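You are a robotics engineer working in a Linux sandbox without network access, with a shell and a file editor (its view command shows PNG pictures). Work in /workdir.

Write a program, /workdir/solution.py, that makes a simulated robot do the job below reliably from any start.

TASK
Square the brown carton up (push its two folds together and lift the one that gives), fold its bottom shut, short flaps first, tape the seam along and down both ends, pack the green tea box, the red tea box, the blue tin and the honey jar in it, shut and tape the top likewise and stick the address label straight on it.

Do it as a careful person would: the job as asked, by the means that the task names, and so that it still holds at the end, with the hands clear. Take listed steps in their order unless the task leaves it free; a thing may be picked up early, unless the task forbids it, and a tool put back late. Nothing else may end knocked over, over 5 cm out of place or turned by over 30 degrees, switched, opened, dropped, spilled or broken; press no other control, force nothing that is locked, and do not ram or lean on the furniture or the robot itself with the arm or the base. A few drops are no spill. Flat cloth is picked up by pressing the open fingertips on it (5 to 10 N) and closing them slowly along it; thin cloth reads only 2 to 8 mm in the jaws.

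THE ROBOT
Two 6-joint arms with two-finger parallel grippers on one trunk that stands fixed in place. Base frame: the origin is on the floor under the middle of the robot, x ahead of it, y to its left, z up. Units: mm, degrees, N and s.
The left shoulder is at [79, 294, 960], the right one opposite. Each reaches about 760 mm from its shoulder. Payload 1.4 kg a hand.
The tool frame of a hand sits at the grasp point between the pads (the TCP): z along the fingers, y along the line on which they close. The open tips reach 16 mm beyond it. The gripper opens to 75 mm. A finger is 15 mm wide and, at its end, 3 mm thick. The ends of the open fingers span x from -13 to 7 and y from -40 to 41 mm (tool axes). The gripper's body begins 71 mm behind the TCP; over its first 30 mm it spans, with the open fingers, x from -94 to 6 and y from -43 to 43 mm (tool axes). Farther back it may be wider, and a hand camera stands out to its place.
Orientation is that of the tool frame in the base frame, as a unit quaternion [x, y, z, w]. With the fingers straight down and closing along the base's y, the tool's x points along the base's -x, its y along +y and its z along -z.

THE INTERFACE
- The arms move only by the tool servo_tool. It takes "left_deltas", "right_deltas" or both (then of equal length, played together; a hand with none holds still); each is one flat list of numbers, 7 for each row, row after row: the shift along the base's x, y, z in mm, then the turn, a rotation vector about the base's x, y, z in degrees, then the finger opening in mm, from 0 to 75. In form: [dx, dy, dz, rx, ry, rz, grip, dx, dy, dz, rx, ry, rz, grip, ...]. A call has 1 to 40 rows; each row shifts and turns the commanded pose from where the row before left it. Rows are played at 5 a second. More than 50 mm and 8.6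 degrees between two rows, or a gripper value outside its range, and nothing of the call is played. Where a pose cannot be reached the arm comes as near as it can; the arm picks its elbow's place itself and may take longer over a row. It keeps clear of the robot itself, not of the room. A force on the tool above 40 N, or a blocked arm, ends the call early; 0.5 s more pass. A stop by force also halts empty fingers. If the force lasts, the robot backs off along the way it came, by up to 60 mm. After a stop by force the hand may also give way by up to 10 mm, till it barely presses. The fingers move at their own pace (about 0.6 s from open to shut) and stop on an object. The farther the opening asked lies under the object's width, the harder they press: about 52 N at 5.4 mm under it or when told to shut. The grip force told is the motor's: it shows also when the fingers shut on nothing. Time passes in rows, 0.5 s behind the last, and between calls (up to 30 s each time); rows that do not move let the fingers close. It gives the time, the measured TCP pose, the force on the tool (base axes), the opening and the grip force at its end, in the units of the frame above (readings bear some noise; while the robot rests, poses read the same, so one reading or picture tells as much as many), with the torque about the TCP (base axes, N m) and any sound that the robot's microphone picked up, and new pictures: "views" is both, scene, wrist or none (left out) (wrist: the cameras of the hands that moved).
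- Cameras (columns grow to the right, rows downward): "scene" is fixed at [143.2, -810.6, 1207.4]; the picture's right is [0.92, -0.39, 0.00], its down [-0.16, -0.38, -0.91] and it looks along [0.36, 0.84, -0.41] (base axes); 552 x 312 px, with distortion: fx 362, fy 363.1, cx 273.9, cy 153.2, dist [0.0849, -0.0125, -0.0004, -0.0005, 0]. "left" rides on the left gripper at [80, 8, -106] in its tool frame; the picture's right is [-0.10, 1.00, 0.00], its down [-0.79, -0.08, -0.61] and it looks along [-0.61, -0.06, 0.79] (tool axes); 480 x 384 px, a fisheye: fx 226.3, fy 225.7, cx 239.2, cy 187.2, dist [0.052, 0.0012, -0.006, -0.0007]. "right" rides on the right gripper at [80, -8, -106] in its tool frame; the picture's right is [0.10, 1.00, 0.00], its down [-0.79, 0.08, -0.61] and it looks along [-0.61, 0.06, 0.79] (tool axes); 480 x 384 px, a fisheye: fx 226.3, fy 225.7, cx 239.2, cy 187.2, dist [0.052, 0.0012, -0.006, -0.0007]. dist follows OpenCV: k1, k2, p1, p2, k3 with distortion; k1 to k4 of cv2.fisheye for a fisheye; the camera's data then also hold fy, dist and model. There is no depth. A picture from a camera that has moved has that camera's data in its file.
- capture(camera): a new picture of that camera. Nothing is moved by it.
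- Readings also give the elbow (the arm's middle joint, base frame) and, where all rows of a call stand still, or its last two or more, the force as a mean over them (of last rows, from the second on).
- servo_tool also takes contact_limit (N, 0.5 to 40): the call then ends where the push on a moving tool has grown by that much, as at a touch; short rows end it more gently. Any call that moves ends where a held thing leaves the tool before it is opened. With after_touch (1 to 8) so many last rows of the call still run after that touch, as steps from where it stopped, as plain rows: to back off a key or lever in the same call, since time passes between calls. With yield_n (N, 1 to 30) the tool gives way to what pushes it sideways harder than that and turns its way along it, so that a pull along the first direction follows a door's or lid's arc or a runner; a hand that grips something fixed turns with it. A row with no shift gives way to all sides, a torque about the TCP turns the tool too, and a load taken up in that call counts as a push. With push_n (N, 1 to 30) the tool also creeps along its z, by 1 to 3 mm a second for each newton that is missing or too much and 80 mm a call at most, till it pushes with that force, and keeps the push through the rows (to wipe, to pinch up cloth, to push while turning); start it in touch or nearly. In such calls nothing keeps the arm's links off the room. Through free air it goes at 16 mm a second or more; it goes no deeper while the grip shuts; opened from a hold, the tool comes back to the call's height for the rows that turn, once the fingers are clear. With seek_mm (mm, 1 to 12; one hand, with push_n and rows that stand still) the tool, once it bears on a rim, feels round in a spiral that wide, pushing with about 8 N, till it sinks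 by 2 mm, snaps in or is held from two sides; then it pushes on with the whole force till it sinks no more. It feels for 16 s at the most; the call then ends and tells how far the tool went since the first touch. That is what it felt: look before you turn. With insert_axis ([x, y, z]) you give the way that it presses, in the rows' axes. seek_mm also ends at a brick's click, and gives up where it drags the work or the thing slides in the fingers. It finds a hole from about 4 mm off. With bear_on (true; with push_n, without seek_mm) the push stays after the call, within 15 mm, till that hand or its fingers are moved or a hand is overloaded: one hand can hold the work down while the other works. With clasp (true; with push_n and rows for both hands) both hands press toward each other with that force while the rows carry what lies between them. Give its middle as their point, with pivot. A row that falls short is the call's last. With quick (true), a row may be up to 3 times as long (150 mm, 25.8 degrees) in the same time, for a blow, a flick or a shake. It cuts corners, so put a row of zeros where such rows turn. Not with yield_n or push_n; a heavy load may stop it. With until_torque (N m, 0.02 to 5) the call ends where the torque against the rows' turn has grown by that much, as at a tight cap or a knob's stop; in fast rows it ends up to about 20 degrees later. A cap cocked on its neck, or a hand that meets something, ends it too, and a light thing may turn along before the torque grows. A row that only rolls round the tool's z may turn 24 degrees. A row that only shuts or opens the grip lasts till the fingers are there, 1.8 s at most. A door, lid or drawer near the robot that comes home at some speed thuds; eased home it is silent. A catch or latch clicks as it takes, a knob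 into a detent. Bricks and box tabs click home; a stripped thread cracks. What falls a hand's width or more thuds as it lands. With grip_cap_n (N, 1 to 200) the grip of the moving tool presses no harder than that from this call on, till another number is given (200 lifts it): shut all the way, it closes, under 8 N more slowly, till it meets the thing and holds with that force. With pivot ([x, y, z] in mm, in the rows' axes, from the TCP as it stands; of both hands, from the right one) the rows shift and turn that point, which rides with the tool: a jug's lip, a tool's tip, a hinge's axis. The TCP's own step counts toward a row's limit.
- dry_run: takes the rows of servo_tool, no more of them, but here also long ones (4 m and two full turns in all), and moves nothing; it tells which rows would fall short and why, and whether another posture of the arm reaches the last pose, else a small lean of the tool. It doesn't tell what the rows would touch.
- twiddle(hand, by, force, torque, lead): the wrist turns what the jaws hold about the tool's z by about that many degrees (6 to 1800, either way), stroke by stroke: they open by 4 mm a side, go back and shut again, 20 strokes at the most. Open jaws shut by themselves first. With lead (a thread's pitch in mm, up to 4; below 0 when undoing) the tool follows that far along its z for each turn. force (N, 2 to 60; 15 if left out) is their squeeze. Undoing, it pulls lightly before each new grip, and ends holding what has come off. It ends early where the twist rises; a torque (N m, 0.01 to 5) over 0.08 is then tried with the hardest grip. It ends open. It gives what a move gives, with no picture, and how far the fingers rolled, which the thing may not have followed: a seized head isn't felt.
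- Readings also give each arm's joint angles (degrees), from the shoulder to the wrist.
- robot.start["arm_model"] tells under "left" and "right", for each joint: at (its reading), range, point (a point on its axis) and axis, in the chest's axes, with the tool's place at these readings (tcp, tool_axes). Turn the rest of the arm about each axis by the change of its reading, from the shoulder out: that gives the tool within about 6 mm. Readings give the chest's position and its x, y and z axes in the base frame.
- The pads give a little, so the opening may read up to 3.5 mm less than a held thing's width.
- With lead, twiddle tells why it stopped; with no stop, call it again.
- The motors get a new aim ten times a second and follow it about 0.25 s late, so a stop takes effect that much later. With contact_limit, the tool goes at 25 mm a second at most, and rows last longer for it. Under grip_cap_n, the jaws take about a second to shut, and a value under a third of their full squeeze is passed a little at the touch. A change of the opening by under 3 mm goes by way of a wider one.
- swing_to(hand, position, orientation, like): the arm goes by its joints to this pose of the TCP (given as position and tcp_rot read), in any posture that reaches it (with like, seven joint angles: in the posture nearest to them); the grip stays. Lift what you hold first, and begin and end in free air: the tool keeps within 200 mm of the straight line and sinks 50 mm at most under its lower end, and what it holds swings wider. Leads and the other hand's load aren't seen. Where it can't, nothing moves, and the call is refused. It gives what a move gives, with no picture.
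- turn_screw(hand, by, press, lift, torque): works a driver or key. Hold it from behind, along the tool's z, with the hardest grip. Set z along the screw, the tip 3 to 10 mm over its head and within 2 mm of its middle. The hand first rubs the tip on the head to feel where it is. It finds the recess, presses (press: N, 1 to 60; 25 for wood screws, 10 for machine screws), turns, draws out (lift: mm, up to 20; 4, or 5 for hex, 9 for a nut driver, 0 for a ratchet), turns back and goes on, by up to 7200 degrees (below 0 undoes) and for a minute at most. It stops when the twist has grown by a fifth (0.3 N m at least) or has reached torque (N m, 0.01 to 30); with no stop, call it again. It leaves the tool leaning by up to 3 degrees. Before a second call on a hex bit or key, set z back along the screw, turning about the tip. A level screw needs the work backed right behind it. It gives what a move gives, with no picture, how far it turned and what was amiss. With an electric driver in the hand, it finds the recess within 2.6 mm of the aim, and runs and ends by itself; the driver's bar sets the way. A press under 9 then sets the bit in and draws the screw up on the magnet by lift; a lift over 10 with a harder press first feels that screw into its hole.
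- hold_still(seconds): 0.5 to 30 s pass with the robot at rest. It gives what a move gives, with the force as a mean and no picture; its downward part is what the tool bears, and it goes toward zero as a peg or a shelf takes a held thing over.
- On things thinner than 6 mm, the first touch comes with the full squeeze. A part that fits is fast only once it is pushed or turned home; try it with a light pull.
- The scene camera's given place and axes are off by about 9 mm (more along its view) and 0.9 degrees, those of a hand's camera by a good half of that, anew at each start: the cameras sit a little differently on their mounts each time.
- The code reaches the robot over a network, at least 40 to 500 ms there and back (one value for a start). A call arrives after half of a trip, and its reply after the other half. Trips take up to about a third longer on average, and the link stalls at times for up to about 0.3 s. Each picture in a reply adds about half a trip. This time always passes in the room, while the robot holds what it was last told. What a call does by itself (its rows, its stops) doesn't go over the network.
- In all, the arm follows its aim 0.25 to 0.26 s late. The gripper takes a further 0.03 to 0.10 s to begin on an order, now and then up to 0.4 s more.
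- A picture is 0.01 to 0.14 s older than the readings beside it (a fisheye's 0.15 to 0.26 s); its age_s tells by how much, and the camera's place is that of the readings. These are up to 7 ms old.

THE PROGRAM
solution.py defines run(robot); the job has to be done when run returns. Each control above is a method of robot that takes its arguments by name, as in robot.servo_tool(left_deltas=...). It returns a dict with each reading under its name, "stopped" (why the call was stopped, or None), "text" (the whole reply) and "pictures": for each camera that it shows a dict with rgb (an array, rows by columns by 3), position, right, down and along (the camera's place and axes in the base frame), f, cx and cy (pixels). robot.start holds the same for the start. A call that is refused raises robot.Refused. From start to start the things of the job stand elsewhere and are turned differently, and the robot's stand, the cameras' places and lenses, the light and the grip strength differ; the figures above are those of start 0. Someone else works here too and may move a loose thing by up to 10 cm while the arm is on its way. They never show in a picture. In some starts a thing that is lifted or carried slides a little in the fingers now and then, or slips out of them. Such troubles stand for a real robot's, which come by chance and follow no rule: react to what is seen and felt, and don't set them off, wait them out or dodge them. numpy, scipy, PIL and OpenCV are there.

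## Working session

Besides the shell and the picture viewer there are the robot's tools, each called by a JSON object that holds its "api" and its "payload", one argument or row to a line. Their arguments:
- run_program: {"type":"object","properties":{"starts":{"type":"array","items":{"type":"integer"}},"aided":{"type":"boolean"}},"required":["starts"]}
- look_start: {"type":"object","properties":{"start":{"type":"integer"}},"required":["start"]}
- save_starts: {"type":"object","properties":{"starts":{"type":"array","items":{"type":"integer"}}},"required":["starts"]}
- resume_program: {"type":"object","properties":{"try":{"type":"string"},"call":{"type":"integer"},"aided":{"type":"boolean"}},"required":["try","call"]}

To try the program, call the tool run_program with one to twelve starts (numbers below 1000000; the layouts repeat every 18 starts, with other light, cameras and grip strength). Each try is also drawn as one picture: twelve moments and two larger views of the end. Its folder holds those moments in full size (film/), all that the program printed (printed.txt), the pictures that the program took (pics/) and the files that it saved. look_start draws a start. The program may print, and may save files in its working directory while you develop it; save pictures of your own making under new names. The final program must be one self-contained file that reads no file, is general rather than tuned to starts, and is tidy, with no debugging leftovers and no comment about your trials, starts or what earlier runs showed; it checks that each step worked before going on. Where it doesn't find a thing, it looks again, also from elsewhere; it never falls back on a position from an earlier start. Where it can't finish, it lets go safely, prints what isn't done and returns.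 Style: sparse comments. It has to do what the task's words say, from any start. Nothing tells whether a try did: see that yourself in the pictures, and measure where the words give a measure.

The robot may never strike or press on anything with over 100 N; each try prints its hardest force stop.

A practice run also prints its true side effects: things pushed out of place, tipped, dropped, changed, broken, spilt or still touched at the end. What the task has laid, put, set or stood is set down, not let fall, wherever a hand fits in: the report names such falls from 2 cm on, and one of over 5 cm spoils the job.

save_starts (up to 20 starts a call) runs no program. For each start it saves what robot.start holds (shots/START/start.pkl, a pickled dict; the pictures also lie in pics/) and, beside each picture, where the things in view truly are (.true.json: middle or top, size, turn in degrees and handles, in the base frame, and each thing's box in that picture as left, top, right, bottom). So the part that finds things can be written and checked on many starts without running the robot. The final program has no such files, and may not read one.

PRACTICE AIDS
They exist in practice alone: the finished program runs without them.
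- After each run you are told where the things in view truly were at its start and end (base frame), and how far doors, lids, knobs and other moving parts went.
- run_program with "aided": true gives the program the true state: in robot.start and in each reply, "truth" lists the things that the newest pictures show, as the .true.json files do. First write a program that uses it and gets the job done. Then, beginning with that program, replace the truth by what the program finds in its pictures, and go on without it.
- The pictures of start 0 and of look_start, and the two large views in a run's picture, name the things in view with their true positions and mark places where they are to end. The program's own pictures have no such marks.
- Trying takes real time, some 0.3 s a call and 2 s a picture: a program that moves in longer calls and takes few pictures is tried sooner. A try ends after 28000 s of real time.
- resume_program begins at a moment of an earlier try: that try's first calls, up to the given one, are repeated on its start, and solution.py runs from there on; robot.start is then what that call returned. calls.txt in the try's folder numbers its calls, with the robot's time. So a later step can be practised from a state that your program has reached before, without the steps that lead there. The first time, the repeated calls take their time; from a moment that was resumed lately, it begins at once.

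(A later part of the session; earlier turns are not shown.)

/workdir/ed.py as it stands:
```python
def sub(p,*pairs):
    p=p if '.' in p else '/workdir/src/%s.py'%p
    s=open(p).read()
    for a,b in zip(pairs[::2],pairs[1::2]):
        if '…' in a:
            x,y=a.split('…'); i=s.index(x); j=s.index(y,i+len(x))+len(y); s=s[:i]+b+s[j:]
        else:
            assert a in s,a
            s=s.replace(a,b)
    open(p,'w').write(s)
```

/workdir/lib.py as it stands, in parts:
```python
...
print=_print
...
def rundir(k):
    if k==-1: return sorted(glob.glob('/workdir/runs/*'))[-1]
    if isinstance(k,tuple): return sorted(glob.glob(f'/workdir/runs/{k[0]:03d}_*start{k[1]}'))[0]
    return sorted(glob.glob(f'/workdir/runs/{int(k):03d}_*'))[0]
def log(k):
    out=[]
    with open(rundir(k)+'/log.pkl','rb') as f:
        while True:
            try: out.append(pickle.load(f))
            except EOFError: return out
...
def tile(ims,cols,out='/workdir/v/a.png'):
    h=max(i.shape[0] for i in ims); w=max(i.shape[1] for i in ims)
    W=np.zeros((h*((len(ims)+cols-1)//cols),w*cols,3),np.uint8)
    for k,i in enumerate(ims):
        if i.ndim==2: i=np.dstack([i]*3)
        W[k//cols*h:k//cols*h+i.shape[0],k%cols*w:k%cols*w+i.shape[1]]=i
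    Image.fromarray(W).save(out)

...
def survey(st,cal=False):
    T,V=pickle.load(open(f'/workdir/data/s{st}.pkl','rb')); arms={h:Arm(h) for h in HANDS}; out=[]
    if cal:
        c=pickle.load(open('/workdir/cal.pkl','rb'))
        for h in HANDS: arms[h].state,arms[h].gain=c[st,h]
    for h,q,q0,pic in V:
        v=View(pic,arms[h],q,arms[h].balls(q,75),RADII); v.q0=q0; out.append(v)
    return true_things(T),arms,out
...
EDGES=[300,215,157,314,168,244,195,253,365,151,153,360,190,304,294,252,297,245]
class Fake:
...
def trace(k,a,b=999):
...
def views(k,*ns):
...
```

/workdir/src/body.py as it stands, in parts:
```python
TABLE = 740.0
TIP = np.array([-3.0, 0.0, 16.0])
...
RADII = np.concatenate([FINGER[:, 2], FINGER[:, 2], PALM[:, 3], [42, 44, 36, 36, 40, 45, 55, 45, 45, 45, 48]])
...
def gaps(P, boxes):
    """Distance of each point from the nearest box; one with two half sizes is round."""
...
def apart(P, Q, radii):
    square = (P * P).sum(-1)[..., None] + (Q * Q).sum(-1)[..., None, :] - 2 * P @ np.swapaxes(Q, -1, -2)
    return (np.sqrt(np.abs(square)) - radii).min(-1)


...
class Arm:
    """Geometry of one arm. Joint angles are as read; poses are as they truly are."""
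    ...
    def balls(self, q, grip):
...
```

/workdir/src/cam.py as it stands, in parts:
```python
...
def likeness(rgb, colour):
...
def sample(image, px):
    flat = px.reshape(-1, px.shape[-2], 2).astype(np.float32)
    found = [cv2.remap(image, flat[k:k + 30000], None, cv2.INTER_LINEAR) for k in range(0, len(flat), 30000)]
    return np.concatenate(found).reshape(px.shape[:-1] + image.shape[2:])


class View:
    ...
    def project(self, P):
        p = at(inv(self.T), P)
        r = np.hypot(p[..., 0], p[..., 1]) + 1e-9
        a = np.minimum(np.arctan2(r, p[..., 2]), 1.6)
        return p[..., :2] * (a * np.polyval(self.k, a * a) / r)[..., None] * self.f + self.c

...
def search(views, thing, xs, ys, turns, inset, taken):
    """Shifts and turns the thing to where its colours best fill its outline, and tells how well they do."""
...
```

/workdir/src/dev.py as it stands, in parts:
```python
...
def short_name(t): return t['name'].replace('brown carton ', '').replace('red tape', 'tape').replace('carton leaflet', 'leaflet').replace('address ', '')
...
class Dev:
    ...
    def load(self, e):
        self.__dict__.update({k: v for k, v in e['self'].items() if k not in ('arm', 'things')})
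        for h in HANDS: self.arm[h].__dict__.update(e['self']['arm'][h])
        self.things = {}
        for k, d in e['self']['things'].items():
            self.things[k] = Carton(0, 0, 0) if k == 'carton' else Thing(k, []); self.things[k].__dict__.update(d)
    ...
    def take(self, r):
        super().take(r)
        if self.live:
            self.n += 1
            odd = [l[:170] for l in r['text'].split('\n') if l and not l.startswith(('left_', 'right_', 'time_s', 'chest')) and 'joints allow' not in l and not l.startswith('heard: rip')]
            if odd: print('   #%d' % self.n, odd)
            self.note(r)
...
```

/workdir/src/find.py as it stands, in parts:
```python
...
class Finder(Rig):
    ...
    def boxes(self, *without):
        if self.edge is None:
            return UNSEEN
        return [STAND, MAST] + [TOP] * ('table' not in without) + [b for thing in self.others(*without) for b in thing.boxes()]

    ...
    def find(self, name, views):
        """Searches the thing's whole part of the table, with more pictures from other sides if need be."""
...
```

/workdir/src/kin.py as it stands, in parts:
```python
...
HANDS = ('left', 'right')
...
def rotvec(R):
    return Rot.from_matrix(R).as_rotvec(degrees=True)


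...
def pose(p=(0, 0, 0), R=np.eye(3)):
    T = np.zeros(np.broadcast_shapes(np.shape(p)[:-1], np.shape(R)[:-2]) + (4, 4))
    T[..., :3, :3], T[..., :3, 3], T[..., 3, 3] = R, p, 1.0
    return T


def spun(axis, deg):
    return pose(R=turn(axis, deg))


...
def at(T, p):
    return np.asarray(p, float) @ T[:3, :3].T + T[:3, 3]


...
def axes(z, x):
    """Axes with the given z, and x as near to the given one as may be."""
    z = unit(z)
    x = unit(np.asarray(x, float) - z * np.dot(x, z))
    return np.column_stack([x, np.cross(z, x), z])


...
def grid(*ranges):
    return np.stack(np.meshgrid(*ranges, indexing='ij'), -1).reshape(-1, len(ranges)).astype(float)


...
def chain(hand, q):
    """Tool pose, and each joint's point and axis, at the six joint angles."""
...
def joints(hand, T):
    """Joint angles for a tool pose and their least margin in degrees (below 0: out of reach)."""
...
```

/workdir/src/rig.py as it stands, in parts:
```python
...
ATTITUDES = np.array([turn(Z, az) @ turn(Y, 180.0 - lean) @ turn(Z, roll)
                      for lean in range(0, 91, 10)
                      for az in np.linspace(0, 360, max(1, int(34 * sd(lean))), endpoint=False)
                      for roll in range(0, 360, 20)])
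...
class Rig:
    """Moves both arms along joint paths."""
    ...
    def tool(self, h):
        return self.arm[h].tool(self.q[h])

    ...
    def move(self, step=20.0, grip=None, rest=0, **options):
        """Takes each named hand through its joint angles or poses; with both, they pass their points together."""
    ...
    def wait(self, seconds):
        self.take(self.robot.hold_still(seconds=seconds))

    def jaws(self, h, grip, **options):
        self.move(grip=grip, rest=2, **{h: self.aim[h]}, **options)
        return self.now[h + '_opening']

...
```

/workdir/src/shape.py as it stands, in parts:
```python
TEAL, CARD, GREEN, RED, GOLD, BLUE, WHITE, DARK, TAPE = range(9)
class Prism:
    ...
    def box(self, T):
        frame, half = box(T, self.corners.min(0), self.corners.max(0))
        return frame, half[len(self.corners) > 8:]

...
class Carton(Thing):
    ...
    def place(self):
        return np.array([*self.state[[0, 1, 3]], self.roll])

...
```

View /workdir/v/a.png

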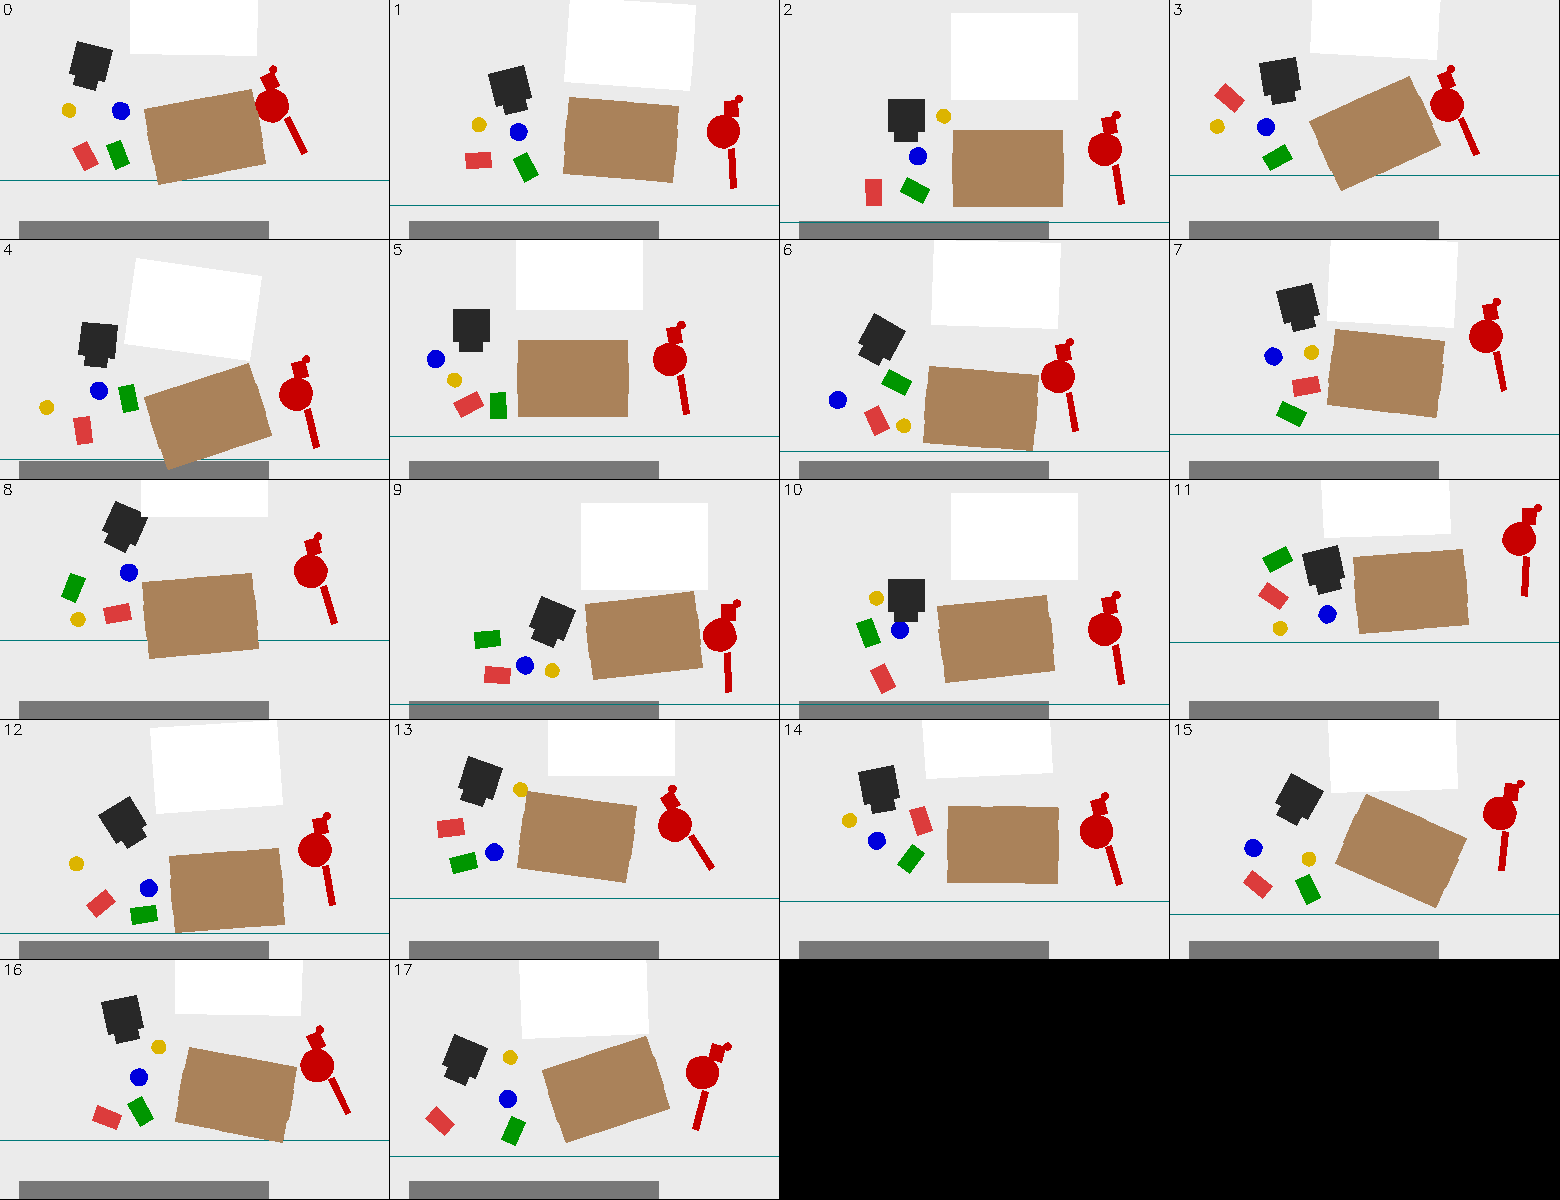

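```bash
cd /workdir && cat > t.py <<'EOF'
from lib import *
PL=box(np.eye(4),[-300,-416,792],[163,416,856])
for st in (2,4,8,9,10,0,3,17):
    e=pickle.load(open(glob.glob(rundir((58,st))+'/state*s1.pkl')[0],'rb'))['self']
    for r in log((58,st)):
        if 'would meet' in r['text']:
            a=Arm('left'); a.state=np.zeros(18); q=np.delete(r['left_joint angles'],2)
            P=a.balls(q,0)
            if 'body' in r['text']: g=gaps(P,[PL])-RADII
            else:
                b=Arm('right'); b.state=np.zeros(18); Q=b.balls(np.delete(r['right_joint angles'],2),75); g=apart(P,Q,RADII)-RADII; print((apart(Q,P,RADII)-RADII).argmin(),end=' ')
            o=np.argsort(g)[:3]
            print(st,r['n'],o,g[o],'tip',at(r['tool']['left'],TIP).round(),'z',(100*r['tool']['left'][:3,2]).round(),'q',q.round(),'off',e['arm']['left']['offset'][3:])
EOF
python3 t.py; grep -n "dry_run" exp/*.py | head -5
```

```text
2 55 [35 32 38] [17.6 18.6 19.4] tip [ 259. -227.  767.] z [ 40. -32. -86.] q [ 76.  61.  61.  33. 106. -16.] off [-0.8  1.2  1.4]
2 81 [38 35 32] [17.1 19.2 22.8] tip [ 264. -237.  764.] z [ 40. -36. -84.] q [ 76.  62.  60.  30. 105. -20.] off [-0.8  1.2  1.4]
4 54 [48 32 35] [ 5.  14.3 21.3] tip [ 258. -154.  772.] z [ 38. -30. -88.] q [ 72.  46.  88.  25. 104.  -6.] off [-3.7  1.3 -3.1]
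4 78 [35 38 32] [17.6 17.7 18.7] tip [ 265. -145.  773.] z [ 39. -34. -85.] q [ 72.  43.  96.  17. 104. -19.] off [-3.7  1.3 -3.1]
8 70 [43 50 42] [10.4 13.  31.1] tip [ 318. -125.  665.] z [ 51. -26. -82.] q [ 69.  62.  91.   3. 113. -34.] off [-4.  -1.5  1.1]
8 71 [43 50 42] [10.4 13.  31.1] tip [ 318. -125.  665.] z [ 51. -26. -82.] q [ 69.  62.  91.   3. 113. -34.] off [-4.  -1.5  1.1]
9 65 [38 35 32] [19.8 20.  24.3] tip [ 268. -291.  767.] z [ 40. -41. -82.] q [ 77.  80.  25.  43. 106. -20.] off [-0.   0.4 -2.3]
10 55 [35 38 32] [15.8 16.  17.4] tip [ 270. -203.  764.] z [ 45. -30. -84.] q [ 76.  56.  72.  24. 109. -16.] off [ 2.1  1.2 -1.7]
10 81 [38 35 32] [18.  19.9 23.6] tip [ 274. -210.  761.] z [ 41. -35. -84.] q [ 75.  56.  73.  20. 106. -20.] off [ 2.1  1.2 -1.7]
48 0 78 [49 37 40] [-15.3  34.3  36.3] tip [ 330. -150.  748.] z [ 57. -24. -79.] q [ 69.  54.  84.  12. 115. -26.] off [-0.2  0.7  1.1]
48 3 77 [49 40 37] [-4.8 26.8 28.1] tip [ 335. -161.  748.] z [ 60. -20. -78.] q [ 70.  59.  75.  23. 118. -18.] off [-3.8  0.1 -0.1]
48 17 77 [49 37 40] [-1.4 35.  35.9] tip [ 318. -220.  749.] z [ 57. -20. -80.] q [ 72.  74.  43.  39. 118. -11.] off [-0.1 -0.4 -2.7]
```

```bash
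cd /workdir && cat > exp/p1.py <<'EOF'

@guarded
def run(robot):
    g = Rig(robot); dice = np.random.default_rng(1); out = []
    g.move(right=np.array([-60., 5, 85, 75, 90, 0]))
    g.move(left=np.array([30., 10, 85, 75, 90, 0]))
    A = chain('left', g.sent['left'])[0]; a = Arm('left'); a.state = np.zeros(18)
    PL = box(np.eye(4), [-300, -416, 792], [163, 416, 856])
    while len(out) < 260:
        R = ATTITUDES[dice.integers(len(ATTITUDES))]
        if R[2, 2] > -.45: continue
        T = pose(np.array([460, dice.uniform(-250, 150), dice.uniform(715, 850)]) - np.arange(0, 330, 2.5)[:, None] * X, R) @ pose(-TIP)
        q, m = joints('left', T); gap = (gaps(a.balls(q, 0), [PL]) - RADII).min(1)
        k = np.argmax(gap < 42)
        if k == 0 or k + 30 > len(T) or m[k:k + 30].min() < 3 or gap[k:k + 30].min() > 0: continue
        rows = [*(T[k, :3, 3] - A[:3, 3]), *rotvec(R @ A[:3, :3].T), 0.] + [-2.5, 0, 0, 0, 0, 0, 0.] * 29
        r = robot.dry_run(left_deltas=[float(x) for x in rows])
        out.append((q[k:k + 30], r['text']))
    pickle.dump(out, open('probe.pkl', 'wb')); print(list(r), r['text'][:700])
EOF
./mk 0 0 exp/p1.py
```

```text
08:02:01
```

{"api": "run_program", "payload": {
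  "starts": [8],
  "aided": true
}}

```text
start 8: the program ran to its end; ended at 64 s after 262 calls; force stops 0; side effects: none; picture: runs/059_start8/film.png
truly, at the start (base frame, mm): brown carton middle [441.0, -114.0, 742.0], turned -85.0 degrees; green tea box middle [541.0, 236.0, 760.0], turned -21.0 degrees; brown carton inside top [396.0, -118.0, 818.0], turned -85.0 degrees; red tea box middle [454.0, 88.0, 760.0], turned -79.0 degrees; blue tin middle [591.0, 51.0, 760.0], turned 122.0 degrees; honey jar middle [435.0, 220.0, 760.0], turned -70.0 degrees; address label middle [727.0, 74.0, 815.0], turned -114.0 degrees; brown carton left bottom flap middle [353.0, -86.0, 748.0], turned to 0.0 degrees (shut 90.0, open 0.0); brown carton front bottom flap middle [352.0, -122.0, 742.0], turned to 0.0 degrees (shut 90.0, open 0.0); brown carton left wall middle [437.0, -79.0, 748.0], turned to 2.0 degrees (shut 90.0, open 0.0); brown carton back bottom flap middle [366.0, -271.0, 751.0], turned to 0.0 degrees (shut 90.0, open 0.0); brown carton right bottom flap middle [373.0, -305.0, 744.0], turned to -0.0 degrees (shut 90.0, open 0.0); brown carton left top flap middle [522.0, -71.0, 748.0], turned to 0.0 degrees (shut 90.0, open 0.0); brown carton back wall middle [454.0, -263.0, 751.0], turned to 178.0 degrees (shut 90.0, open 0.0); brown carton front top flap middle [529.0, -105.0, 742.0], turned to 0.0 degrees (shut 90.0, open 0.0); brown carton right wall middle [457.0, -298.0, 744.0], turned to 2.0 degrees (shut 90.0, open 0.0)
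truly, at the end (base frame, mm): brown carton middle [441.0, -114.0, 742.0], turned -85.0 degrees; green tea box middle [541.0, 236.0, 760.0], turned -21.0 degrees; red tea box middle [454.0, 88.0, 760.0], turned -79.0 degrees; blue tin middle [591.0, 51.0, 760.0], turned 122.0 degrees; honey jar middle [435.0, 220.0, 760.0], turned -70.0 degrees; address label middle [727.0, 74.0, 815.0], turned -114.0 degrees; brown carton left bottom flap middle [353.0, -86.0, 748.0], turned to 0.0 degrees (shut 90.0, open 0.0); brown carton left wall middle [437.0, -79.0, 748.0], turned to 2.0 degrees (shut 90.0, open 0.0); brown carton front bottom flap middle [352.0, -122.0, 742.0], turned to 0.0 degrees (shut 90.0, open 0.0); brown carton left top flap middle [522.0, -71.0, 748.0], turned to 0.0 degrees (shut 90.0, open 0.0); brown carton front top flap middle [529.0, -105.0, 742.0], turned to 0.0 degrees (shut 90.0, open 0.0); brown carton right bottom flap middle [373.0, -305.0, 744.0], turned to -0.0 degrees (shut 90.0, open 0.0); brown carton back bottom flap middle [366.0, -271.0, 751.0], turned to 0.0 degrees (shut 90.0, open 0.0)
truly, parts that move: brown carton left bottom flap turns from 90 (shut) to 0 (open) degrees: 0 at the start, 0 to 0 on the way, 0 at the end; brown carton front bottom flap turns from 90 (shut) to 0 (open) degrees: 0 at the start, 0 to 0 on the way, 0 at the end; brown carton left wall turns from 90 (shut) to 0 (open) degrees: 2 at the start, 2 to 2 on the way, 2 at the end; brown carton back bottom flap turns from 90 (shut) to 0 (open) degrees: 0 at the start, 0 to 0 on the way, 0 at the end; brown carton right bottom flap turns from 90 (shut) to 0 (open) degrees: -0 at the start, -0 to -0 on the way, -0 at the end; brown carton left top flap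 turns from 90 (shut) to 0 (open) degrees: 0 at the start, 0 to 0 on the way, 0 at the end; brown carton back wall turns from 90 (shut) to 0 (open) degrees: 178 at the start, 178 to 178 on the way, 178 at the end; brown carton front top flap turns from 90 (shut) to 0 (open) degrees: 0 at the start, 0 to 0 on the way, 0 at the end
```

```bash
cd /workdir; cat runs/059*/out.txt
```

```text
['stopped', 'text', 'left hand would fall short', 'truth', 'pictures'] left hand would fall short: row 7, 8, 9, 10, 11, 12, 13, 14, 15, 16, 17, 18, 19, 20, 21, 22, 23, 24, 25, 26, 27, 28, 29, 30 (row 7: the arm would meet the robot's body; short by 4.0 mm and 0.0 degrees; no clear posture reaches the last pose from here)
```

```bash
cd /workdir && cat > t.py <<'EOF'
from lib import *
import re,collections
out=pickle.load(open(rundir(59)+'/probe.pkl','rb')); a=Arm('left'); a.state=np.zeros(18)
PL=box(np.eye(4),[-300,-416,792],[163,416,856]); D=collections.defaultdict(list); sh=[]
for q,t in out:
    m=re.search(r"\(row (\d+): ([^;]*); short by ([\d.]+) mm and ([\d.]+)",t)
    if not m or 'body' not in m[2] or m[1]=='1': D['none'].append(0); continue
    P=a.balls(q[int(m[1])-1],0); g=gaps(P,[PL])-RADII; i=g.argmin(); D[i].append(g[i]); sh.append((float(m[3]),float(m[4])))
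for k in sorted(D,key=str): print(k,len(D[k]),np.percentile(D[k],[0,25,50,75,100]).round())
print(np.percentile(sh,[0,50,100],axis=0))
EOF
python3 t.py
```

```text
0 15 [-8.  5. 21. 24. 27.]
1 1 [-8. -8. -8. -8. -8.]
10 1 [13. 13. 13. 13. 13.]
16 11 [ 3.  9. 21. 24. 30.]
17 3 [20. 23. 26. 28. 30.]
18 6 [ 8.  9. 15. 20. 32.]
2 7 [-8.  5. 22. 23. 25.]
20 1 [27. 27. 27. 27. 27.]
22 5 [ 2.  3. 12. 14. 21.]
23 2 [12. 16. 20. 24. 28.]
25 4 [21. 24. 26. 28. 29.]
26 7 [16. 24. 30. 31. 31.]
28 7 [14. 21. 22. 26. 30.]
31 4 [ 1. 14. 18. 20. 21.]
32 13 [-3. 15. 21. 24. 27.]
34 4 [11. 13. 19. 25. 28.]
35 6 [14. 16. 21. 23. 23.]
38 45 [-5.  6. 13. 19. 27.]
4 1 [18. 18. 18. 18. 18.]
40 1 [24. 24. 24. 24. 24.]
42 5 [-4. -4. -0.  0.  2.]
43 9 [-18. -15.  -6.  -5.  -4.]
44 5 [-8. -7. -6. -1.  0.]
47 1 [-7. -7. -7. -7. -7.]
48 75 [-12.  -8.  -4.   0.  23.]
49 2 [-10.  -9.  -7.  -6.  -4.]
50 7 [0. 1. 2. 2. 3.]
7 1 [27. 27. 27. 27. 27.]
none 11 [0. 0. 0. 0. 0.]
[[3. 0.]
 [4. 0.]
 [6. 0.]]
```

```bash
cd /workdir && cat > t.py <<'EOF'
from lib import *
import re,collections
from scipy.optimize import least_squares
out=pickle.load(open(rundir(59)+'/probe.pkl','rb')); a=Arm('left'); a.state=np.zeros(18)
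Q=[]
for q,t in out:
    m=re.search(r"\(row (\d+): ([^;]*); short by ([\d.]+) mm and ([\d.]+)",t)
    if m and 'body' in m[2] and m[1]!='1': Q.append(q[int(m[1])-1])
Q=np.array(Q); T=chain('left',Q)[0]; P=a.balls(Q,0)
PL=box(np.eye(4),[-300,-416,792],[163,416,856]); g=gaps(P,[PL])-RADII; i=g.argmin(1); gm=g.min(1); p=P[np.arange(len(P)),i]
for name,m in (('fing',i<32),('palm',(i>=32)&(i<41)),('cam',i==48)):
    print(name,'by z',[(z,int(np.median(gm[k])),int(gm[k].std())) for z in range(700,920,25) for k in [m&(abs(p[:,2]-z)<12.5)] if k.sum()>1])
    print('  by y',[(y,int(np.median(gm[k]))) for y in range(-250,200,60) for k in [m&(abs(p[:,1]-y)<30)] if k.sum()>1])
    loc=T[:,0,:3]
    print('  corr',[round(np.corrcoef(gm[m],v[m])[0,1],2) for v in (loc[:,0],abs(loc[:,1]),loc[:,2])])
EOF
python3 t.py
```

```text
fing by z [(775, 21, 7), (800, 14, 9), (825, 20, 8), (850, 10, 11), (875, 26, 5)]
  by y [(-190, 14), (-130, 21), (-70, 21), (-10, 21), (50, 17), (110, 18), (170, 23)]
  corr [0.24, 0.84, 0.23]
palm by z [(800, 12, 9), (825, 14, 6), (850, 14, 7), (875, 21, 6), (900, 25, 1)]
  by y [(-250, 6), (-190, 14), (-130, 16), (-70, 16), (-10, 15), (50, 17), (110, 11), (170, 9)]
  corr [-0.43, 0.62, -0.64]
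cam by z [(775, -5, 5), (800, -4, 9), (825, -7, 6), (850, -4, 7), (875, -1, 6)]
  by y [(-250, 0), (-190, -1), (-130, -1), (-70, -2), (-10, -2), (50, -5), (110, -8), (170, -7)]
  corr [0.21, 0.26, -0.42]
```

```bash
cd /workdir && cat >> t.py <<'EOF'
print()
P=a.balls(Q,75); g=gaps(P,[PL])-RADII; i=g.argmin(1); gm=g.min(1)
print([(int(k),int((i==k).sum()),*[int(x) for x in np.percentile(gm[i==k],[0,50,100]).round()]) for k in np.unique(i) if (i==k).sum()>1])
for st in (2,4,9,10):
    for r in log((58,st)):
        if 'would meet' in r['text']:
            q=np.delete(r['left_joint angles'],2); g=gaps(a.balls(q,75),[PL])-RADII; print(st,g.argmin(),g.min().round(),r['left_opening'],last['left_opening'],end=' | ')
        last=r
EOF
python3 t.py | tail -2
```

```text
[(0, 15, -3, 0, 1), (2, 5, -3, -1, 1), (7, 4, -2, -1, 3), (10, 3, -4, -1, 0), (13, 2, -1, 0, 1), (16, 17, -4, 0, 3), (17, 3, -5, -3, -3), (18, 6, -3, -2, -1), (22, 6, -5, -3, 0), (23, 10, -3, 1, 1), (25, 3, -6, -2, 2), (26, 7, -5, 0, 3), (28, 10, -7, -3, 3), (29, 11, -4, 0, 2), (31, 43, -3, 3, 4), (38, 7, -5, -2, 3), (42, 5, -4, 0, 2), (43, 9, -18, -6, -4), (44, 5, -8, -6, 0), (48, 65, -12, -5, 4), (49, 2, -10, -7, -4), (50, 7, 0, 2, 3)]
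2 31 7.0 0.0 75.0 | 2 31 6.0 0.0 74.6 | 4 29 4.0 0.0 74.9 | 4 31 6.0 0.0 74.9 | 9 31 6.0 0.0 75.0 | 10 31 6.0 0.0 74.3 | 10 31 7.0 0.0 75.0 | 
```

```bash
cd /workdir; grep -v "stops so far" runs/058_start6/out.txt | cut -c1-170 | grep -vE "^#[0-9]+ t[0-9]+ (-?[0-9]+ [0-9]+ \[|arc)" | head -36; cat > t.py <<'EOF'
from lib import *
trace((58,6),45,50)
EOF
python3 t.py; grep -E "taped|SLID|MOVED" runs/058_start7/out.txt | cut -c1-120
```

```text
edge 448.0 err 2 1 1 1 2 0
#38 t116 == s1 [2 0 0 0 0] dC[0 0 -0][0 -0 -0] rw2
#48 t167 TROUBLE a move was cut short square:1180 make_room:1120 deed:1077 move:693 play:710 dC[-39 -0 -97][-0 -3 -0] lw2
#70 MOVED brown carton [26 4 0]
#84 t247 pin 12.5 5.3 -0.3 dC[12 -1 20][-0 4 -0] lw2
#90 t257 pin 12.5 14.1 1.0 dC[13 -1 20][-0 4 -0] lw2
#96 t266 pin 12.5 23.7 0.5 dC[13 -1 19][-0 5 -0] lw2
#102 t277 pin 12.5 33.6 0.8
#127 MOVED green tea box [1 14 0]
#143 t364 pin 1.9 4.7 10.2 dC[4 -1 -6][0 2 -0] lw2
#149 t375 pin 1.9 8.0 10.4 dC[8 -1 -11][0 4 -0] lw2
#155 t385 pin 1.9 8.3 2.6 dC[10 -1 -13][0 5 -0] lw2
#172 t444 held r[-5 -131 108] dC[19 3 -3][7 -0 -0] ft-4 lw135 rb3
#175 MOVED leaflet [49 -39 0]
#178 MOVED brown carton [2 -48 0]
#178 t462 == s2 [93 1 -2 1 -0] dC[-2 -1 0][0 0 0] lw93
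#190 t497 TROUBLE a move was cut short upend:1634 roll:1202 deed:1080 inspect:1043 review:957 look:904 travel:897 travel:769 move:693 play:710 dC[-1 4 -0][0 -0 -5] lw94
#197 t516 == s3 [94 -1 -4 2 2] dC[-0 2 -3][-0 -0 0] lw94
#229 t585 ends [2.6 5.1] l[-64 8 37] r[51 3 43] dC[1 -2 -0][0 0 -1] lb115 lw89 rb94
#246 t614 deep 2.8 r[-73 -1 -4] dC[-6 -1 -0][0 0 -0] lb151 lw89 rb49
#253 t642 tucked [88.6 50 -2.6 92.7 -1.9] dC[-1 -2 -1][0 0 -0] lb92 lw89 rb49
#263 t665 deep 7.0 r[57 41 40] dC[4 10 -1][0 -0 4] bt2 lb92 lw87 rb102
#270 t690 twist 3.0 [8.7 -7.4 -4.1] dC[7 -11 5][-0 -3 -5] bb-3 bt2 fb74 lb92 lw87 rb100
#282 t714 TROUBLE a long flap does not fold shut:1315 twist:1299 dC[16 -7 -1][0 0 -9] fb41 lb92 lw87 rb83
why fold_ends r 2.1 4:carton13=0.4
#323 t795 ends [0 7.9] l[-61 3 45] r[52 7 50] dC[-0 -1 -0][-0 0 -0] bb-2 fb41 lb106 lw87 rb90
why tuck r 4.0 2:carton10=-0.0 3:carton33=-0.1 4:carton31=0.0
#340 t826 deep 4.5 r[-79 -1 4] dC[-6 10 -1][0 0 2] bb-2 fb40 lb145 lw87 rb83
#347 t854 tucked [88 44.9 -3.5 101.9 38.6] dC[-2 -1 0][0 0 1] fb36 lb103 lw87 rb82
#357 t870 deep 4.4 r[61 26 34] dC[-1 -1 0][-0 -0 1] fb36 lb92 rb109 rw88
#364 t892 twist 2.7 [-1.5 -5 -7.3] dC[-2 -1 0][-0 0 0] fb76 lb92 lw87 rb108
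#374 MOVED brown carton [6 -2 8]
#376 t926 twist 3.0 [1.9 -5.4 2.1] dC[3 -5 1][-0 -0 1] bb72 fb38 lb92 lw90 rb89
#383 t943 == s4 [90 88 40 92 39] dC[0 -0 -1][-0 0 0] bb41 fb38 lb92 lw89 rb87
#406 SLID tape gun [61 -17 20] [39 -20 29]
why steady l 12.8 0:carton5=-0.5 1:carton5=-0.5 2:carton5=-0.5 3:carton5=-0.5 3:rival=-0.4 4:carton5=-0.5 4
45 157 l[-197 -3 1] r[198 -6 1] C[326 -196 746] [-95 0 90] sk2 
46 158 l[-197 -3 1] r[198 -6 0] C[326 -196 746] [-95 0 90] sk2 
47 160 l[-194 -3 1] r[191 -6 1] C[326 -196 746] [-95 0 90] sk2 
48 167 l[-197 -3 2] r[196 -4 3] C[425 -165 746] [-97 0 90] sk2 
49 168 l[-192 -5 -10] r[193 -4 3] C[426 -165 746] [-97 0 90] sk2 
50 169 l[-190 8 -16] r[193 -4 2] C[428 -165 746] [-98 0 90] sk2 
#82 MOVED red tea box [2 8 0]
#87 MOVED brown carton [4 15 0]
#198 SLID tape gun [51 -20 18] [42 -17 21]
#237 SLID tape gun [43 -16 19] [43 -15 11]
#238 SLID tape gun [43 -15 11] [50 -18 18]
#253 t664 taped [77 79 11 10 73 71 72 67 66 61 63] dC[-2 -0 -1][-0 0 -0] bb90 fb90 lb93 lw90 rb90
#287 SLID green tea box [-14 1 14] [-14 -4 14]
#356 SLID blue tin [-1 3 12] [6 6 6]
#402 MOVED green tea box [10 16 0]
#402 MOVED red tea box [8 20 0]
#402 MOVED blue tin [6 13 0]
#402 MOVED honey jar [3 18 0]
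#504 SLID tape gun [46 -19 20] [38 -17 23]
#545 SLID tape gun [38 -15 22] [44 -11 20]
#546 SLID tape gun [44 -11 20] [49 -19 19]
#560 t1364 taped [63 70 37 40 74 73 70 67 66 60 58] dC[-1 -1 -1][-0 -0 0] bt90 ft90 lt92 lw90 rt90
#566 MOVED label feeder [21 19 0]
```

```bash
cd /workdir && cat > t.py <<'EOF'
from lib import *
ims=[]
for st in (6,5):
    V=views((58,st)); print(st,[(v.n,v.arm.hand[0]) for v in V][:3],len(V),V[-1].arm.gain)
    for v in [V[i] for i in ((0,1,6,19) if st==6 else (0,1,19,-1))]: ims.append(np.uint8(np.clip(v.raw,0,255))[:280])
tile([cv2.resize(i,None,fx=.75,fy=.75) for i in ims],4)
EOF
python3 t.py; cat runs/058_start5/out.txt | cut -c1-300
```

```text
6 [(0, 'l'), (0, 'r'), (3, 'l')] 60 [0.8 0.9 0.9]
5 [(0, 'l'), (0, 'r'), (3, 'l')] 36 [1. 1. 1.]
EXC KeyError('carton') run:1810 attempt:1668 trouble:1803 show:1775 true:1760 carton:875
```

View /workdir/v/a.png

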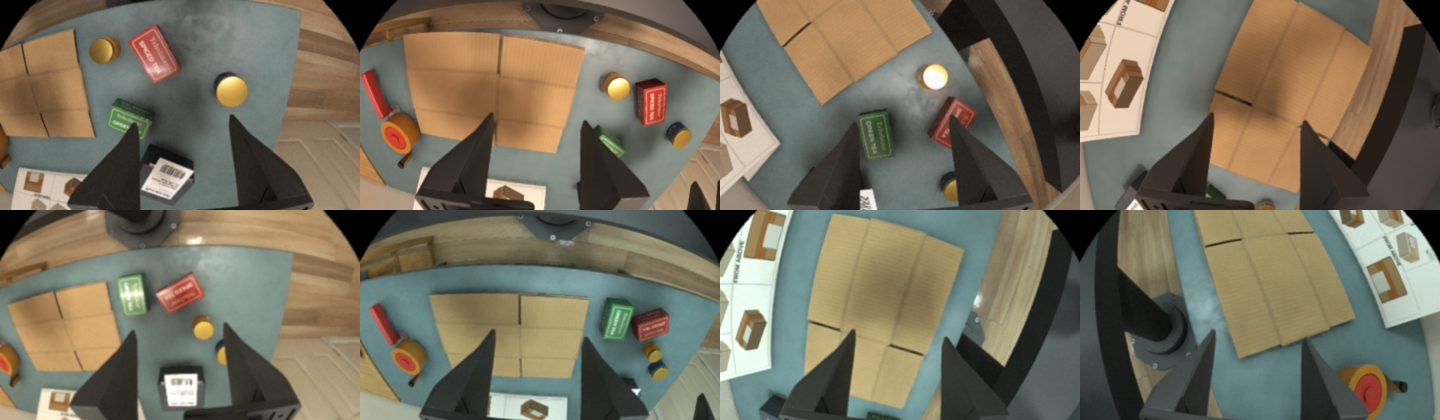

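```bash
cd /workdir && cat sv.py && cat > t.py <<'EOF'
from lib import *
def grey(V):
    P=grid((-35,-25,-15),(-37,37),(-60,-50,-40))
    c=np.vstack([sample(v.raw,v.project(at(v.arm.tool(v.q),P))) for v in V])
    return c.mean(0)
out=[]
for st in range(18):
    W,arms,V=survey(st,True)
    for h in HANDS:
        g=np.log(grey([v for v in V if v.arm.hand==h])*arms[h].gain); k=np.log(arms[h].gain); out.append([g[0]-g[1],g[2]-g[1],g[1],k[0]-k[1],k[2]-k[1],k[1]])
out=100*np.array(out); print(out.mean(0),out.std(0),out.min(0),out.max(0),sep='\n')
EOF
python3 t.py
```

```text
from lib import *
from multiprocessing import Pool
def job(st):
    W,arms,V=survey(st); t0=time.time(); A=list(arms.values())
    top=[V[k] for k in (0,1,2,3,4,5,16,17,18)]; th={}; sc={}
    C=Carton(*WHERE['carton'][1]); sc['carton']=locate(top,C,WHERE['carton'][2]); balance(V,C); th['carton']=C
    fit(top,[C],[slack(C)],(),(25,18,12,8),A); fit(V,[C],[slack(C)],(),(20,14,9,6,4),A); balance(V,C)
    for k,(h,(x,y,a),r,_) in WHERE.items():
        if k!='carton': th[k]=Thing(k,[x,y,TABLE,a]); sc[k]=locate([v for v in top if v.arm.hand==h or k in('table','leaflet')],th[k],r)
    use=[t for k,t in th.items() if k not in ('table','leaflet')]; big=[th['table'],th['leaflet']]
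    r=fit(V,use,[slack(t) for t in use],big[1:],(7,4,2.5,2.5),A); r+=fit(V,big,[slack(t) for t in big],use,(10,6,4))
    D=W['carton'].T@inv(C.T); s='%d %.0fs C%s'%(st,time.time()-t0,(C.state-W['carton'].state)[[0,1,3]])
    for k,t in th.items():
        if k in W and k!='carton':
            e=inv(W[k].T)@D@t.T; s+=' %s%.0f:%.1f'%(k[:2],sc[k]*10,np.hypot(*e[:2,3]))+('/%.1f'%wrap(heading(e[:3,0]),180) if k not in GOODS[2:] else '')
    print(s,th['table'].state[[0,3]].round(),''.join('%d'%(a*10) for a,b in r))
    return st,th,{h:(a.state,a.gain) for h,a in arms.items()}
if __name__=='__main__': pickle.dump(Pool(2).map(job,range(18)),open('data/found.pkl','wb'))
[  8.  -10.6 359.8  -0.9   4.3  -1.8]
[1.7 1.5 7.5 4.7 4.5 9.4]
[  5.2 -13.4 343.9 -13.7  -5.2 -21.3]
[ 11.8  -8.  377.9  14.1  14.6  16.4]
```

```bash
cd /workdir && cat > t.py <<'EOF'
from ed import sub
sub('find','''def balance(views, carton):''','''def tint(views):
    """Sets each camera's gains roughly by the colour of its own fingers."""
    P = grid((-35, -25, -15), (-37, 37), (-60, -50, -40))
    for arm in {view.arm for view in views}:
        rgb = np.vstack([sample(v.raw, v.project(at(arm.tool(v.q), P))) for v in views if v.arm is arm]).mean(0)
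        arm.gain = np.float32(FINGER_RGB * rgb[1] / rgb)


def balance(views, carton):''',
'''def shown(views…(seen + 0.01)''','''def table_edge(views, boxes):
    """The x from which on the bare places have the table's colour."""
    xs = np.arange(100.0, 520.0, 4.0)
    P, like, seen = grid(xs, range(-600, 301, 10), [TABLE]).reshape(len(xs), -1, 3), 0.0, 0.0
    for view in views:
        px = view.project(P)
        weight = sample(view.clear, px) * (gaps(P, boxes) > 25.0)
        like = like + (weight * likeness(sample(view.rgb, px), TEAL)).sum(1)
        seen = seen + weight.sum(1)
    return xs[np.argmin(np.cumsum(like - 0.3 * seen))]''',
'''        carton = self.find('carton', high)''','''        tint(views)
        carton = self.find('carton', high)''',
'''        xs = np.arange(100.0, 520.0, 4.0)
        teal…max()))]''','''        self.edge = table_edge(high, [b for thing in things for b in thing.boxes()])''')
sub('cam','COLOURS = {','FINGER_RGB = np.array([1.083, 1.0, 0.9])\nCOLOURS = {')
EOF
python3 t.py; cat > sv.py <<'EOF'
from lib import *
import sys
from multiprocessing import Pool
class S(Finder):
    def view(s,h):
        v=s.V.pop(0); v.arm=s.arm[v.arm.hand]; v.T=v.place(); return v
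    def look(s,h,*a): return s.view(h)
    def travel(s,*a,**k): pass
    def locate(s,v,t,*a): r=super().locate(v,t,*a); s.sc.append(int(100*r)); return r
def job(k):
    st=k[1] if isinstance(k,tuple) else k; g=S(Fake(st%18)); g.sc=[]
    g.V=views(k,*range(39))[:30] if isinstance(k,tuple) else survey(k)[2]
    try: g.survey()
    except Exception as e: return '%s %r %s'%(k,e,g.sc)
    return '%s e%+d %s'%(k,g.edge-EDGES[st%18],' '.join(map(str,g.sc)))
if __name__=='__main__': print(' | '.join(Pool(2).map(job,eval(sys.argv[1]),1)))
EOF
python3 sv.py "[(58,s) for s in (0,2,3,4,5,6,7,8,9,10,11,17)]+list(range(12,17))"
```

```text
(58, 0) e-4 40 41 48 53 52 63 56 58 | (58, 2) e-1 43 35 49 44 41 55 59 59 | (58, 3) e-2 40 40 49 39 56 50 71 57 | (58, 4) e+0 35 29 34 57 47 50 60 57 | (58, 5) e-4 38 44 45 60 43 58 59 59 | (58, 6) e-3 38 33 45 53 50 58 69 58 | (58, 7) e-1 41 37 42 52 51 51 70 58 | (58, 8) e-9 38 43 38 47 49 43 49 61 | (58, 9) e-3 48 34 45 46 48 56 58 56 | (58, 10) e-1 50 39 49 51 56 55 70 60 | (58, 11) e-8 35 35 39 43 52 52 60 54 | (58, 17) e-5 46 35 47 46 44 57 62 56 | 12 IndexError('pop from empty list') [] | 13 IndexError('pop from empty list') [] | 14 IndexError('pop from empty list') [] | 15 IndexError('pop from empty list') [] | 16 IndexError('pop from empty list') []
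```

```bash
cd /workdir && tail -8 runs/058_start7/out.txt | cut -c1-200; cat > t.py <<'EOF'
from lib import *
for r in log((58,7)):
    if 561<=r['n']<=571:
        T={short_name(t):t for t in r['truth']}
        print(r['n'],at(r['tool']['left'],TIP).round(),(100*r['tool']['left'][:3,2]).round(),r['left_opening'],*[(T[k]['centre'],T[k]['yaw']) for k in ('label feeder','label') if k in T])
    if r['n']==210: print([t for t in r['truth'] if 'tape' in t['name']])
EOF
python3 t.py; ls runs/058_start7/film | tr '\n' ' '
```

```text
#541 t1313 -128 4 [1.1 2.4 -0.7] [-1 -3 -6]
#545 SLID tape gun [38 -15 22] [44 -11 20]
#546 SLID tape gun [44 -11 20] [49 -19 19]
#560 t1364 taped [63 70 37 40 74 73 70 67 66 60 58] dC[-1 -1 -1][-0 -0 0] bt90 ft90 lt92 lw90 rt90
#560 t1364 == s12 [90 90 90 90 90]
#566 MOVED label feeder [21 19 0]
#588 t1429 == s13 [90 90 90 90 90] dC[-1 -1 -1][0 0 0] bt90 ft90 lt92 lw90 rt90
#589 t1432 == s14 [90 90 90 90 90] dC[-0 -1 -1][-0 -0 0] bt90 ft90 lt92 rt90 rw90
[{'name': 'red tape gun', 'centre': [506.0, -311.0, 1079.0], 'size': [307.0, 125.0, 58.0], 'yaw': -32.0, 'tilt': 90, 'foot_top_z': [925.0, 1233.0], 'handles': [[495.0, -296.0, 1173.0]]}]
561 [383. -11. 965.] [ -0. -74. -67.] 74.9 ([659.0, 46.0, 815.0], -76.0)
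562 [655. 123. 801.] [ 29. -61. -73.] 74.9 ([684.0, 52.0, 777.0], -76.0) ([659.0, 46.0, 815.0], -76.0)
563 [656. 123. 801.] [ 29. -61. -73.] 74.9 ([684.0, 52.0, 777.0], -76.0) ([659.0, 46.0, 815.0], -76.0)
564 [649.  94. 813.] [ 31. -29. -90.] 74.9 ([684.0, 52.0, 777.0], -76.0) ([659.0, 46.0, 815.0], -76.0)
565 [649.  93. 815.] [ 31. -30. -90.] 74.9 ([684.0, 52.0, 777.0], -76.0) ([659.0, 46.0, 815.0], -76.0)
566 [573.  34. 824.] [ 94. -29. -20.] 24.3 ([705.0, 71.0, 777.0], -94.0) ([679.0, 73.0, 815.0], -94.0)
567 [585.  36. 824.] [ 94. -29. -19.] 24.3 ([705.0, 71.0, 777.0], -94.0) ([679.0, 73.0, 815.0], -94.0)
568 [586.  36. 815.] [ 94. -28. -21.] 24.3 ([705.0, 71.0, 777.0], -94.0) ([679.0, 73.0, 815.0], -94.0)
569 [615.  43. 815.] [ 94. -28. -21.] 24.3 ([705.0, 71.0, 777.0], -94.0) ([679.0, 73.0, 815.0], -94.0)
570 [615.  43. 813.] [ 93. -29. -21.] 0.0 ([705.0, 71.0, 777.0], -94.0) ([679.0, 73.0, 815.0], -94.0)
571 [529.  21. 884.] [ 94. -29. -21.] 0.0 ([705.0, 71.0, 777.0], -94.0) ([679.0, 73.0, 815.0], -94.0)
00_0s.png 01_36s.png 02_78s.png 03_150s.png 04_218s.png 05_332s.png 06_518s.png 07_719s.png 08_941s.png 09_1102s.png 10_1288s.png 11_1432s.png 
```

```bash
cd /workdir && cat > exp/p2.py <<'EOF'

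@guarded
def run(robot):
    g = Rig(robot)
    g.move(right=np.array([-60., 5, 85, 75, 90, 0]))
    g.jaws('left', 0)
    at_ = lambda x, z: pose([x, 340, z], axes([.3, 0, -1], -X)) @ pose(-TIP)
    def tell(tag): print(tag, at(g.tool('left'), TIP), g.q['left'] - g.sent['left'], g.now['stopped'], [l[:260] for l in g.now['text'].split('\n') if l and not l.startswith(('left_', 'right_', 'time_s', 'chest'))], g.now['time_s'])
    def swing():
        T = chain('left', g.q['left'])[0]
        try: g.take(robot.swing_to(hand='left', position=[float(x) for x in T[:3, 3]], orientation=[float(x) for x in Rot.from_matrix(T[:3, :3]).as_quat()])); tell('swing')
        except robot.Refused as e: print('refused', str(e)[:200])
    for case in range(4):
        g.move(left=at_(430, 800)); tell('free')
        try:
            if case % 2: g.move(8., left=[at_(430, 740), at_(430, 690)] + [at_(430, 690) @ spun(Z, a) for a in range(10, 170, 10)])
            else: g.move(8., left=[at_(430, 740), at_(430, 600)])
        except Failed: tell('cut')
        if case > 1: swing()
        g.wait(1.); tell('wait')
        g.move(left=at_(430, 830)); tell('up')
        g.aim['left'] = g.sent['left'] = g.q['left']; swing()
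EOF
./mk 0 0 exp/p2.py
```

```text
08:08:33
```

{"api": "run_program", "payload": {
  "starts": [17],
  "aided": true
}}

```text
start 17: the program ran to its end; ended at 48 s after 22 calls; force stops 2, the hardest at 44 N; side effects: none; picture: runs/060_start17/film.png
truly, at the start (base frame, mm): brown carton middle [445.0, -169.0, 742.0], turned -72.0 degrees; green tea box middle [330.0, 68.0, 760.0], turned -24.0 degrees; brown carton inside top [402.0, -183.0, 818.0], turned -72.0 degrees; red tea box middle [362.0, 312.0, 760.0], turned -134.0 degrees; blue tin middle [437.0, 87.0, 760.0], turned -20.0 degrees; honey jar middle [574.0, 79.0, 760.0], turned 72.0 degrees; address label middle [549.0, 242.0, 815.0], turned -113.0 degrees; brown carton left bottom flap middle [353.0, -162.0, 748.0], turned to 0.0 degrees (shut 90.0, open 0.0); brown carton front bottom flap middle [360.0, -197.0, 742.0], turned to 0.0 degrees (shut 90.0, open 0.0); brown carton left wall middle [434.0, -136.0, 748.0], turned to 2.0 degrees (shut 90.0, open 0.0); brown carton left top flap middle [514.0, -109.0, 748.0], turned to 0.0 degrees (shut 90.0, open 0.0); brown carton front top flap middle [529.0, -141.0, 742.0], turned to 0.0 degrees (shut 90.0, open 0.0); brown carton back bottom flap middle [408.0, -339.0, 751.0], turned to 0.0 degrees (shut 90.0, open 0.0); brown carton back wall middle [492.0, -311.0, 751.0], turned to 178.0 degrees (shut 90.0, open 0.0); brown carton right bottom flap middle [422.0, -371.0, 744.0], turned to -0.0 degrees (shut 90.0, open 0.0); brown carton right wall middle [503.0, -345.0, 744.0], turned to 2.0 degrees (shut 90.0, open 0.0)
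truly, at the end (base frame, mm): brown carton middle [445.0, -169.0, 742.0], turned -72.0 degrees; green tea box middle [330.0, 68.0, 760.0], turned -24.0 degrees; brown carton inside top [402.0, -183.0, 818.0], turned -72.0 degrees; red tea box middle [359.0, 312.0, 760.0], turned -133.0 degrees; blue tin middle [437.0, 87.0, 760.0], turned -20.0 degrees; honey jar middle [574.0, 79.0, 760.0], turned 72.0 degrees; address label middle [549.0, 242.0, 815.0], turned -113.0 degrees; label feeder middle [573.0, 232.0, 777.0], turned -113.0 degrees; brown carton right bottom flap middle [422.0, -371.0, 744.0], turned to -0.0 degrees (shut 90.0, open 0.0); red tape gun middle [488.0, -560.0, 769.0], turned -15.0 degrees; brown carton back bottom flap middle [408.0, -339.0, 751.0], turned to 0.0 degrees (shut 90.0, open 0.0)
truly, parts that move: brown carton left bottom flap turns from 90 (shut) to 0 (open) degrees: 0 at the start, 0 to 0 on the way, 0 at the end; brown carton front bottom flap turns from 90 (shut) to 0 (open) degrees: 0 at the start, 0 to 0 on the way, 0 at the end; brown carton left wall turns from 90 (shut) to 0 (open) degrees: 2 at the start, 2 to 2 on the way, 2 at the end; brown carton left top flap turns from 90 (shut) to 0 (open) degrees: 0 at the start, 0 to 0 on the way, 0 at the end; brown carton front top flap turns from 90 (shut) to 0 (open) degrees: 0 at the start, 0 to 0 on the way, 0 at the end; brown carton back bottom flap turns from 90 (shut) to 0 (open) degrees: 0 at the start, 0 to 0 on the way, 0 at the end; brown carton back wall turns from 90 (shut) to 0 (open) degrees: 178 at the start, 178 to 178 on the way, 178 at the end; brown carton right bottom flap turns from 90 (shut) to 0 (open) degrees: -0 at the start, -0 to -0 on the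 way, -0 at the end
```

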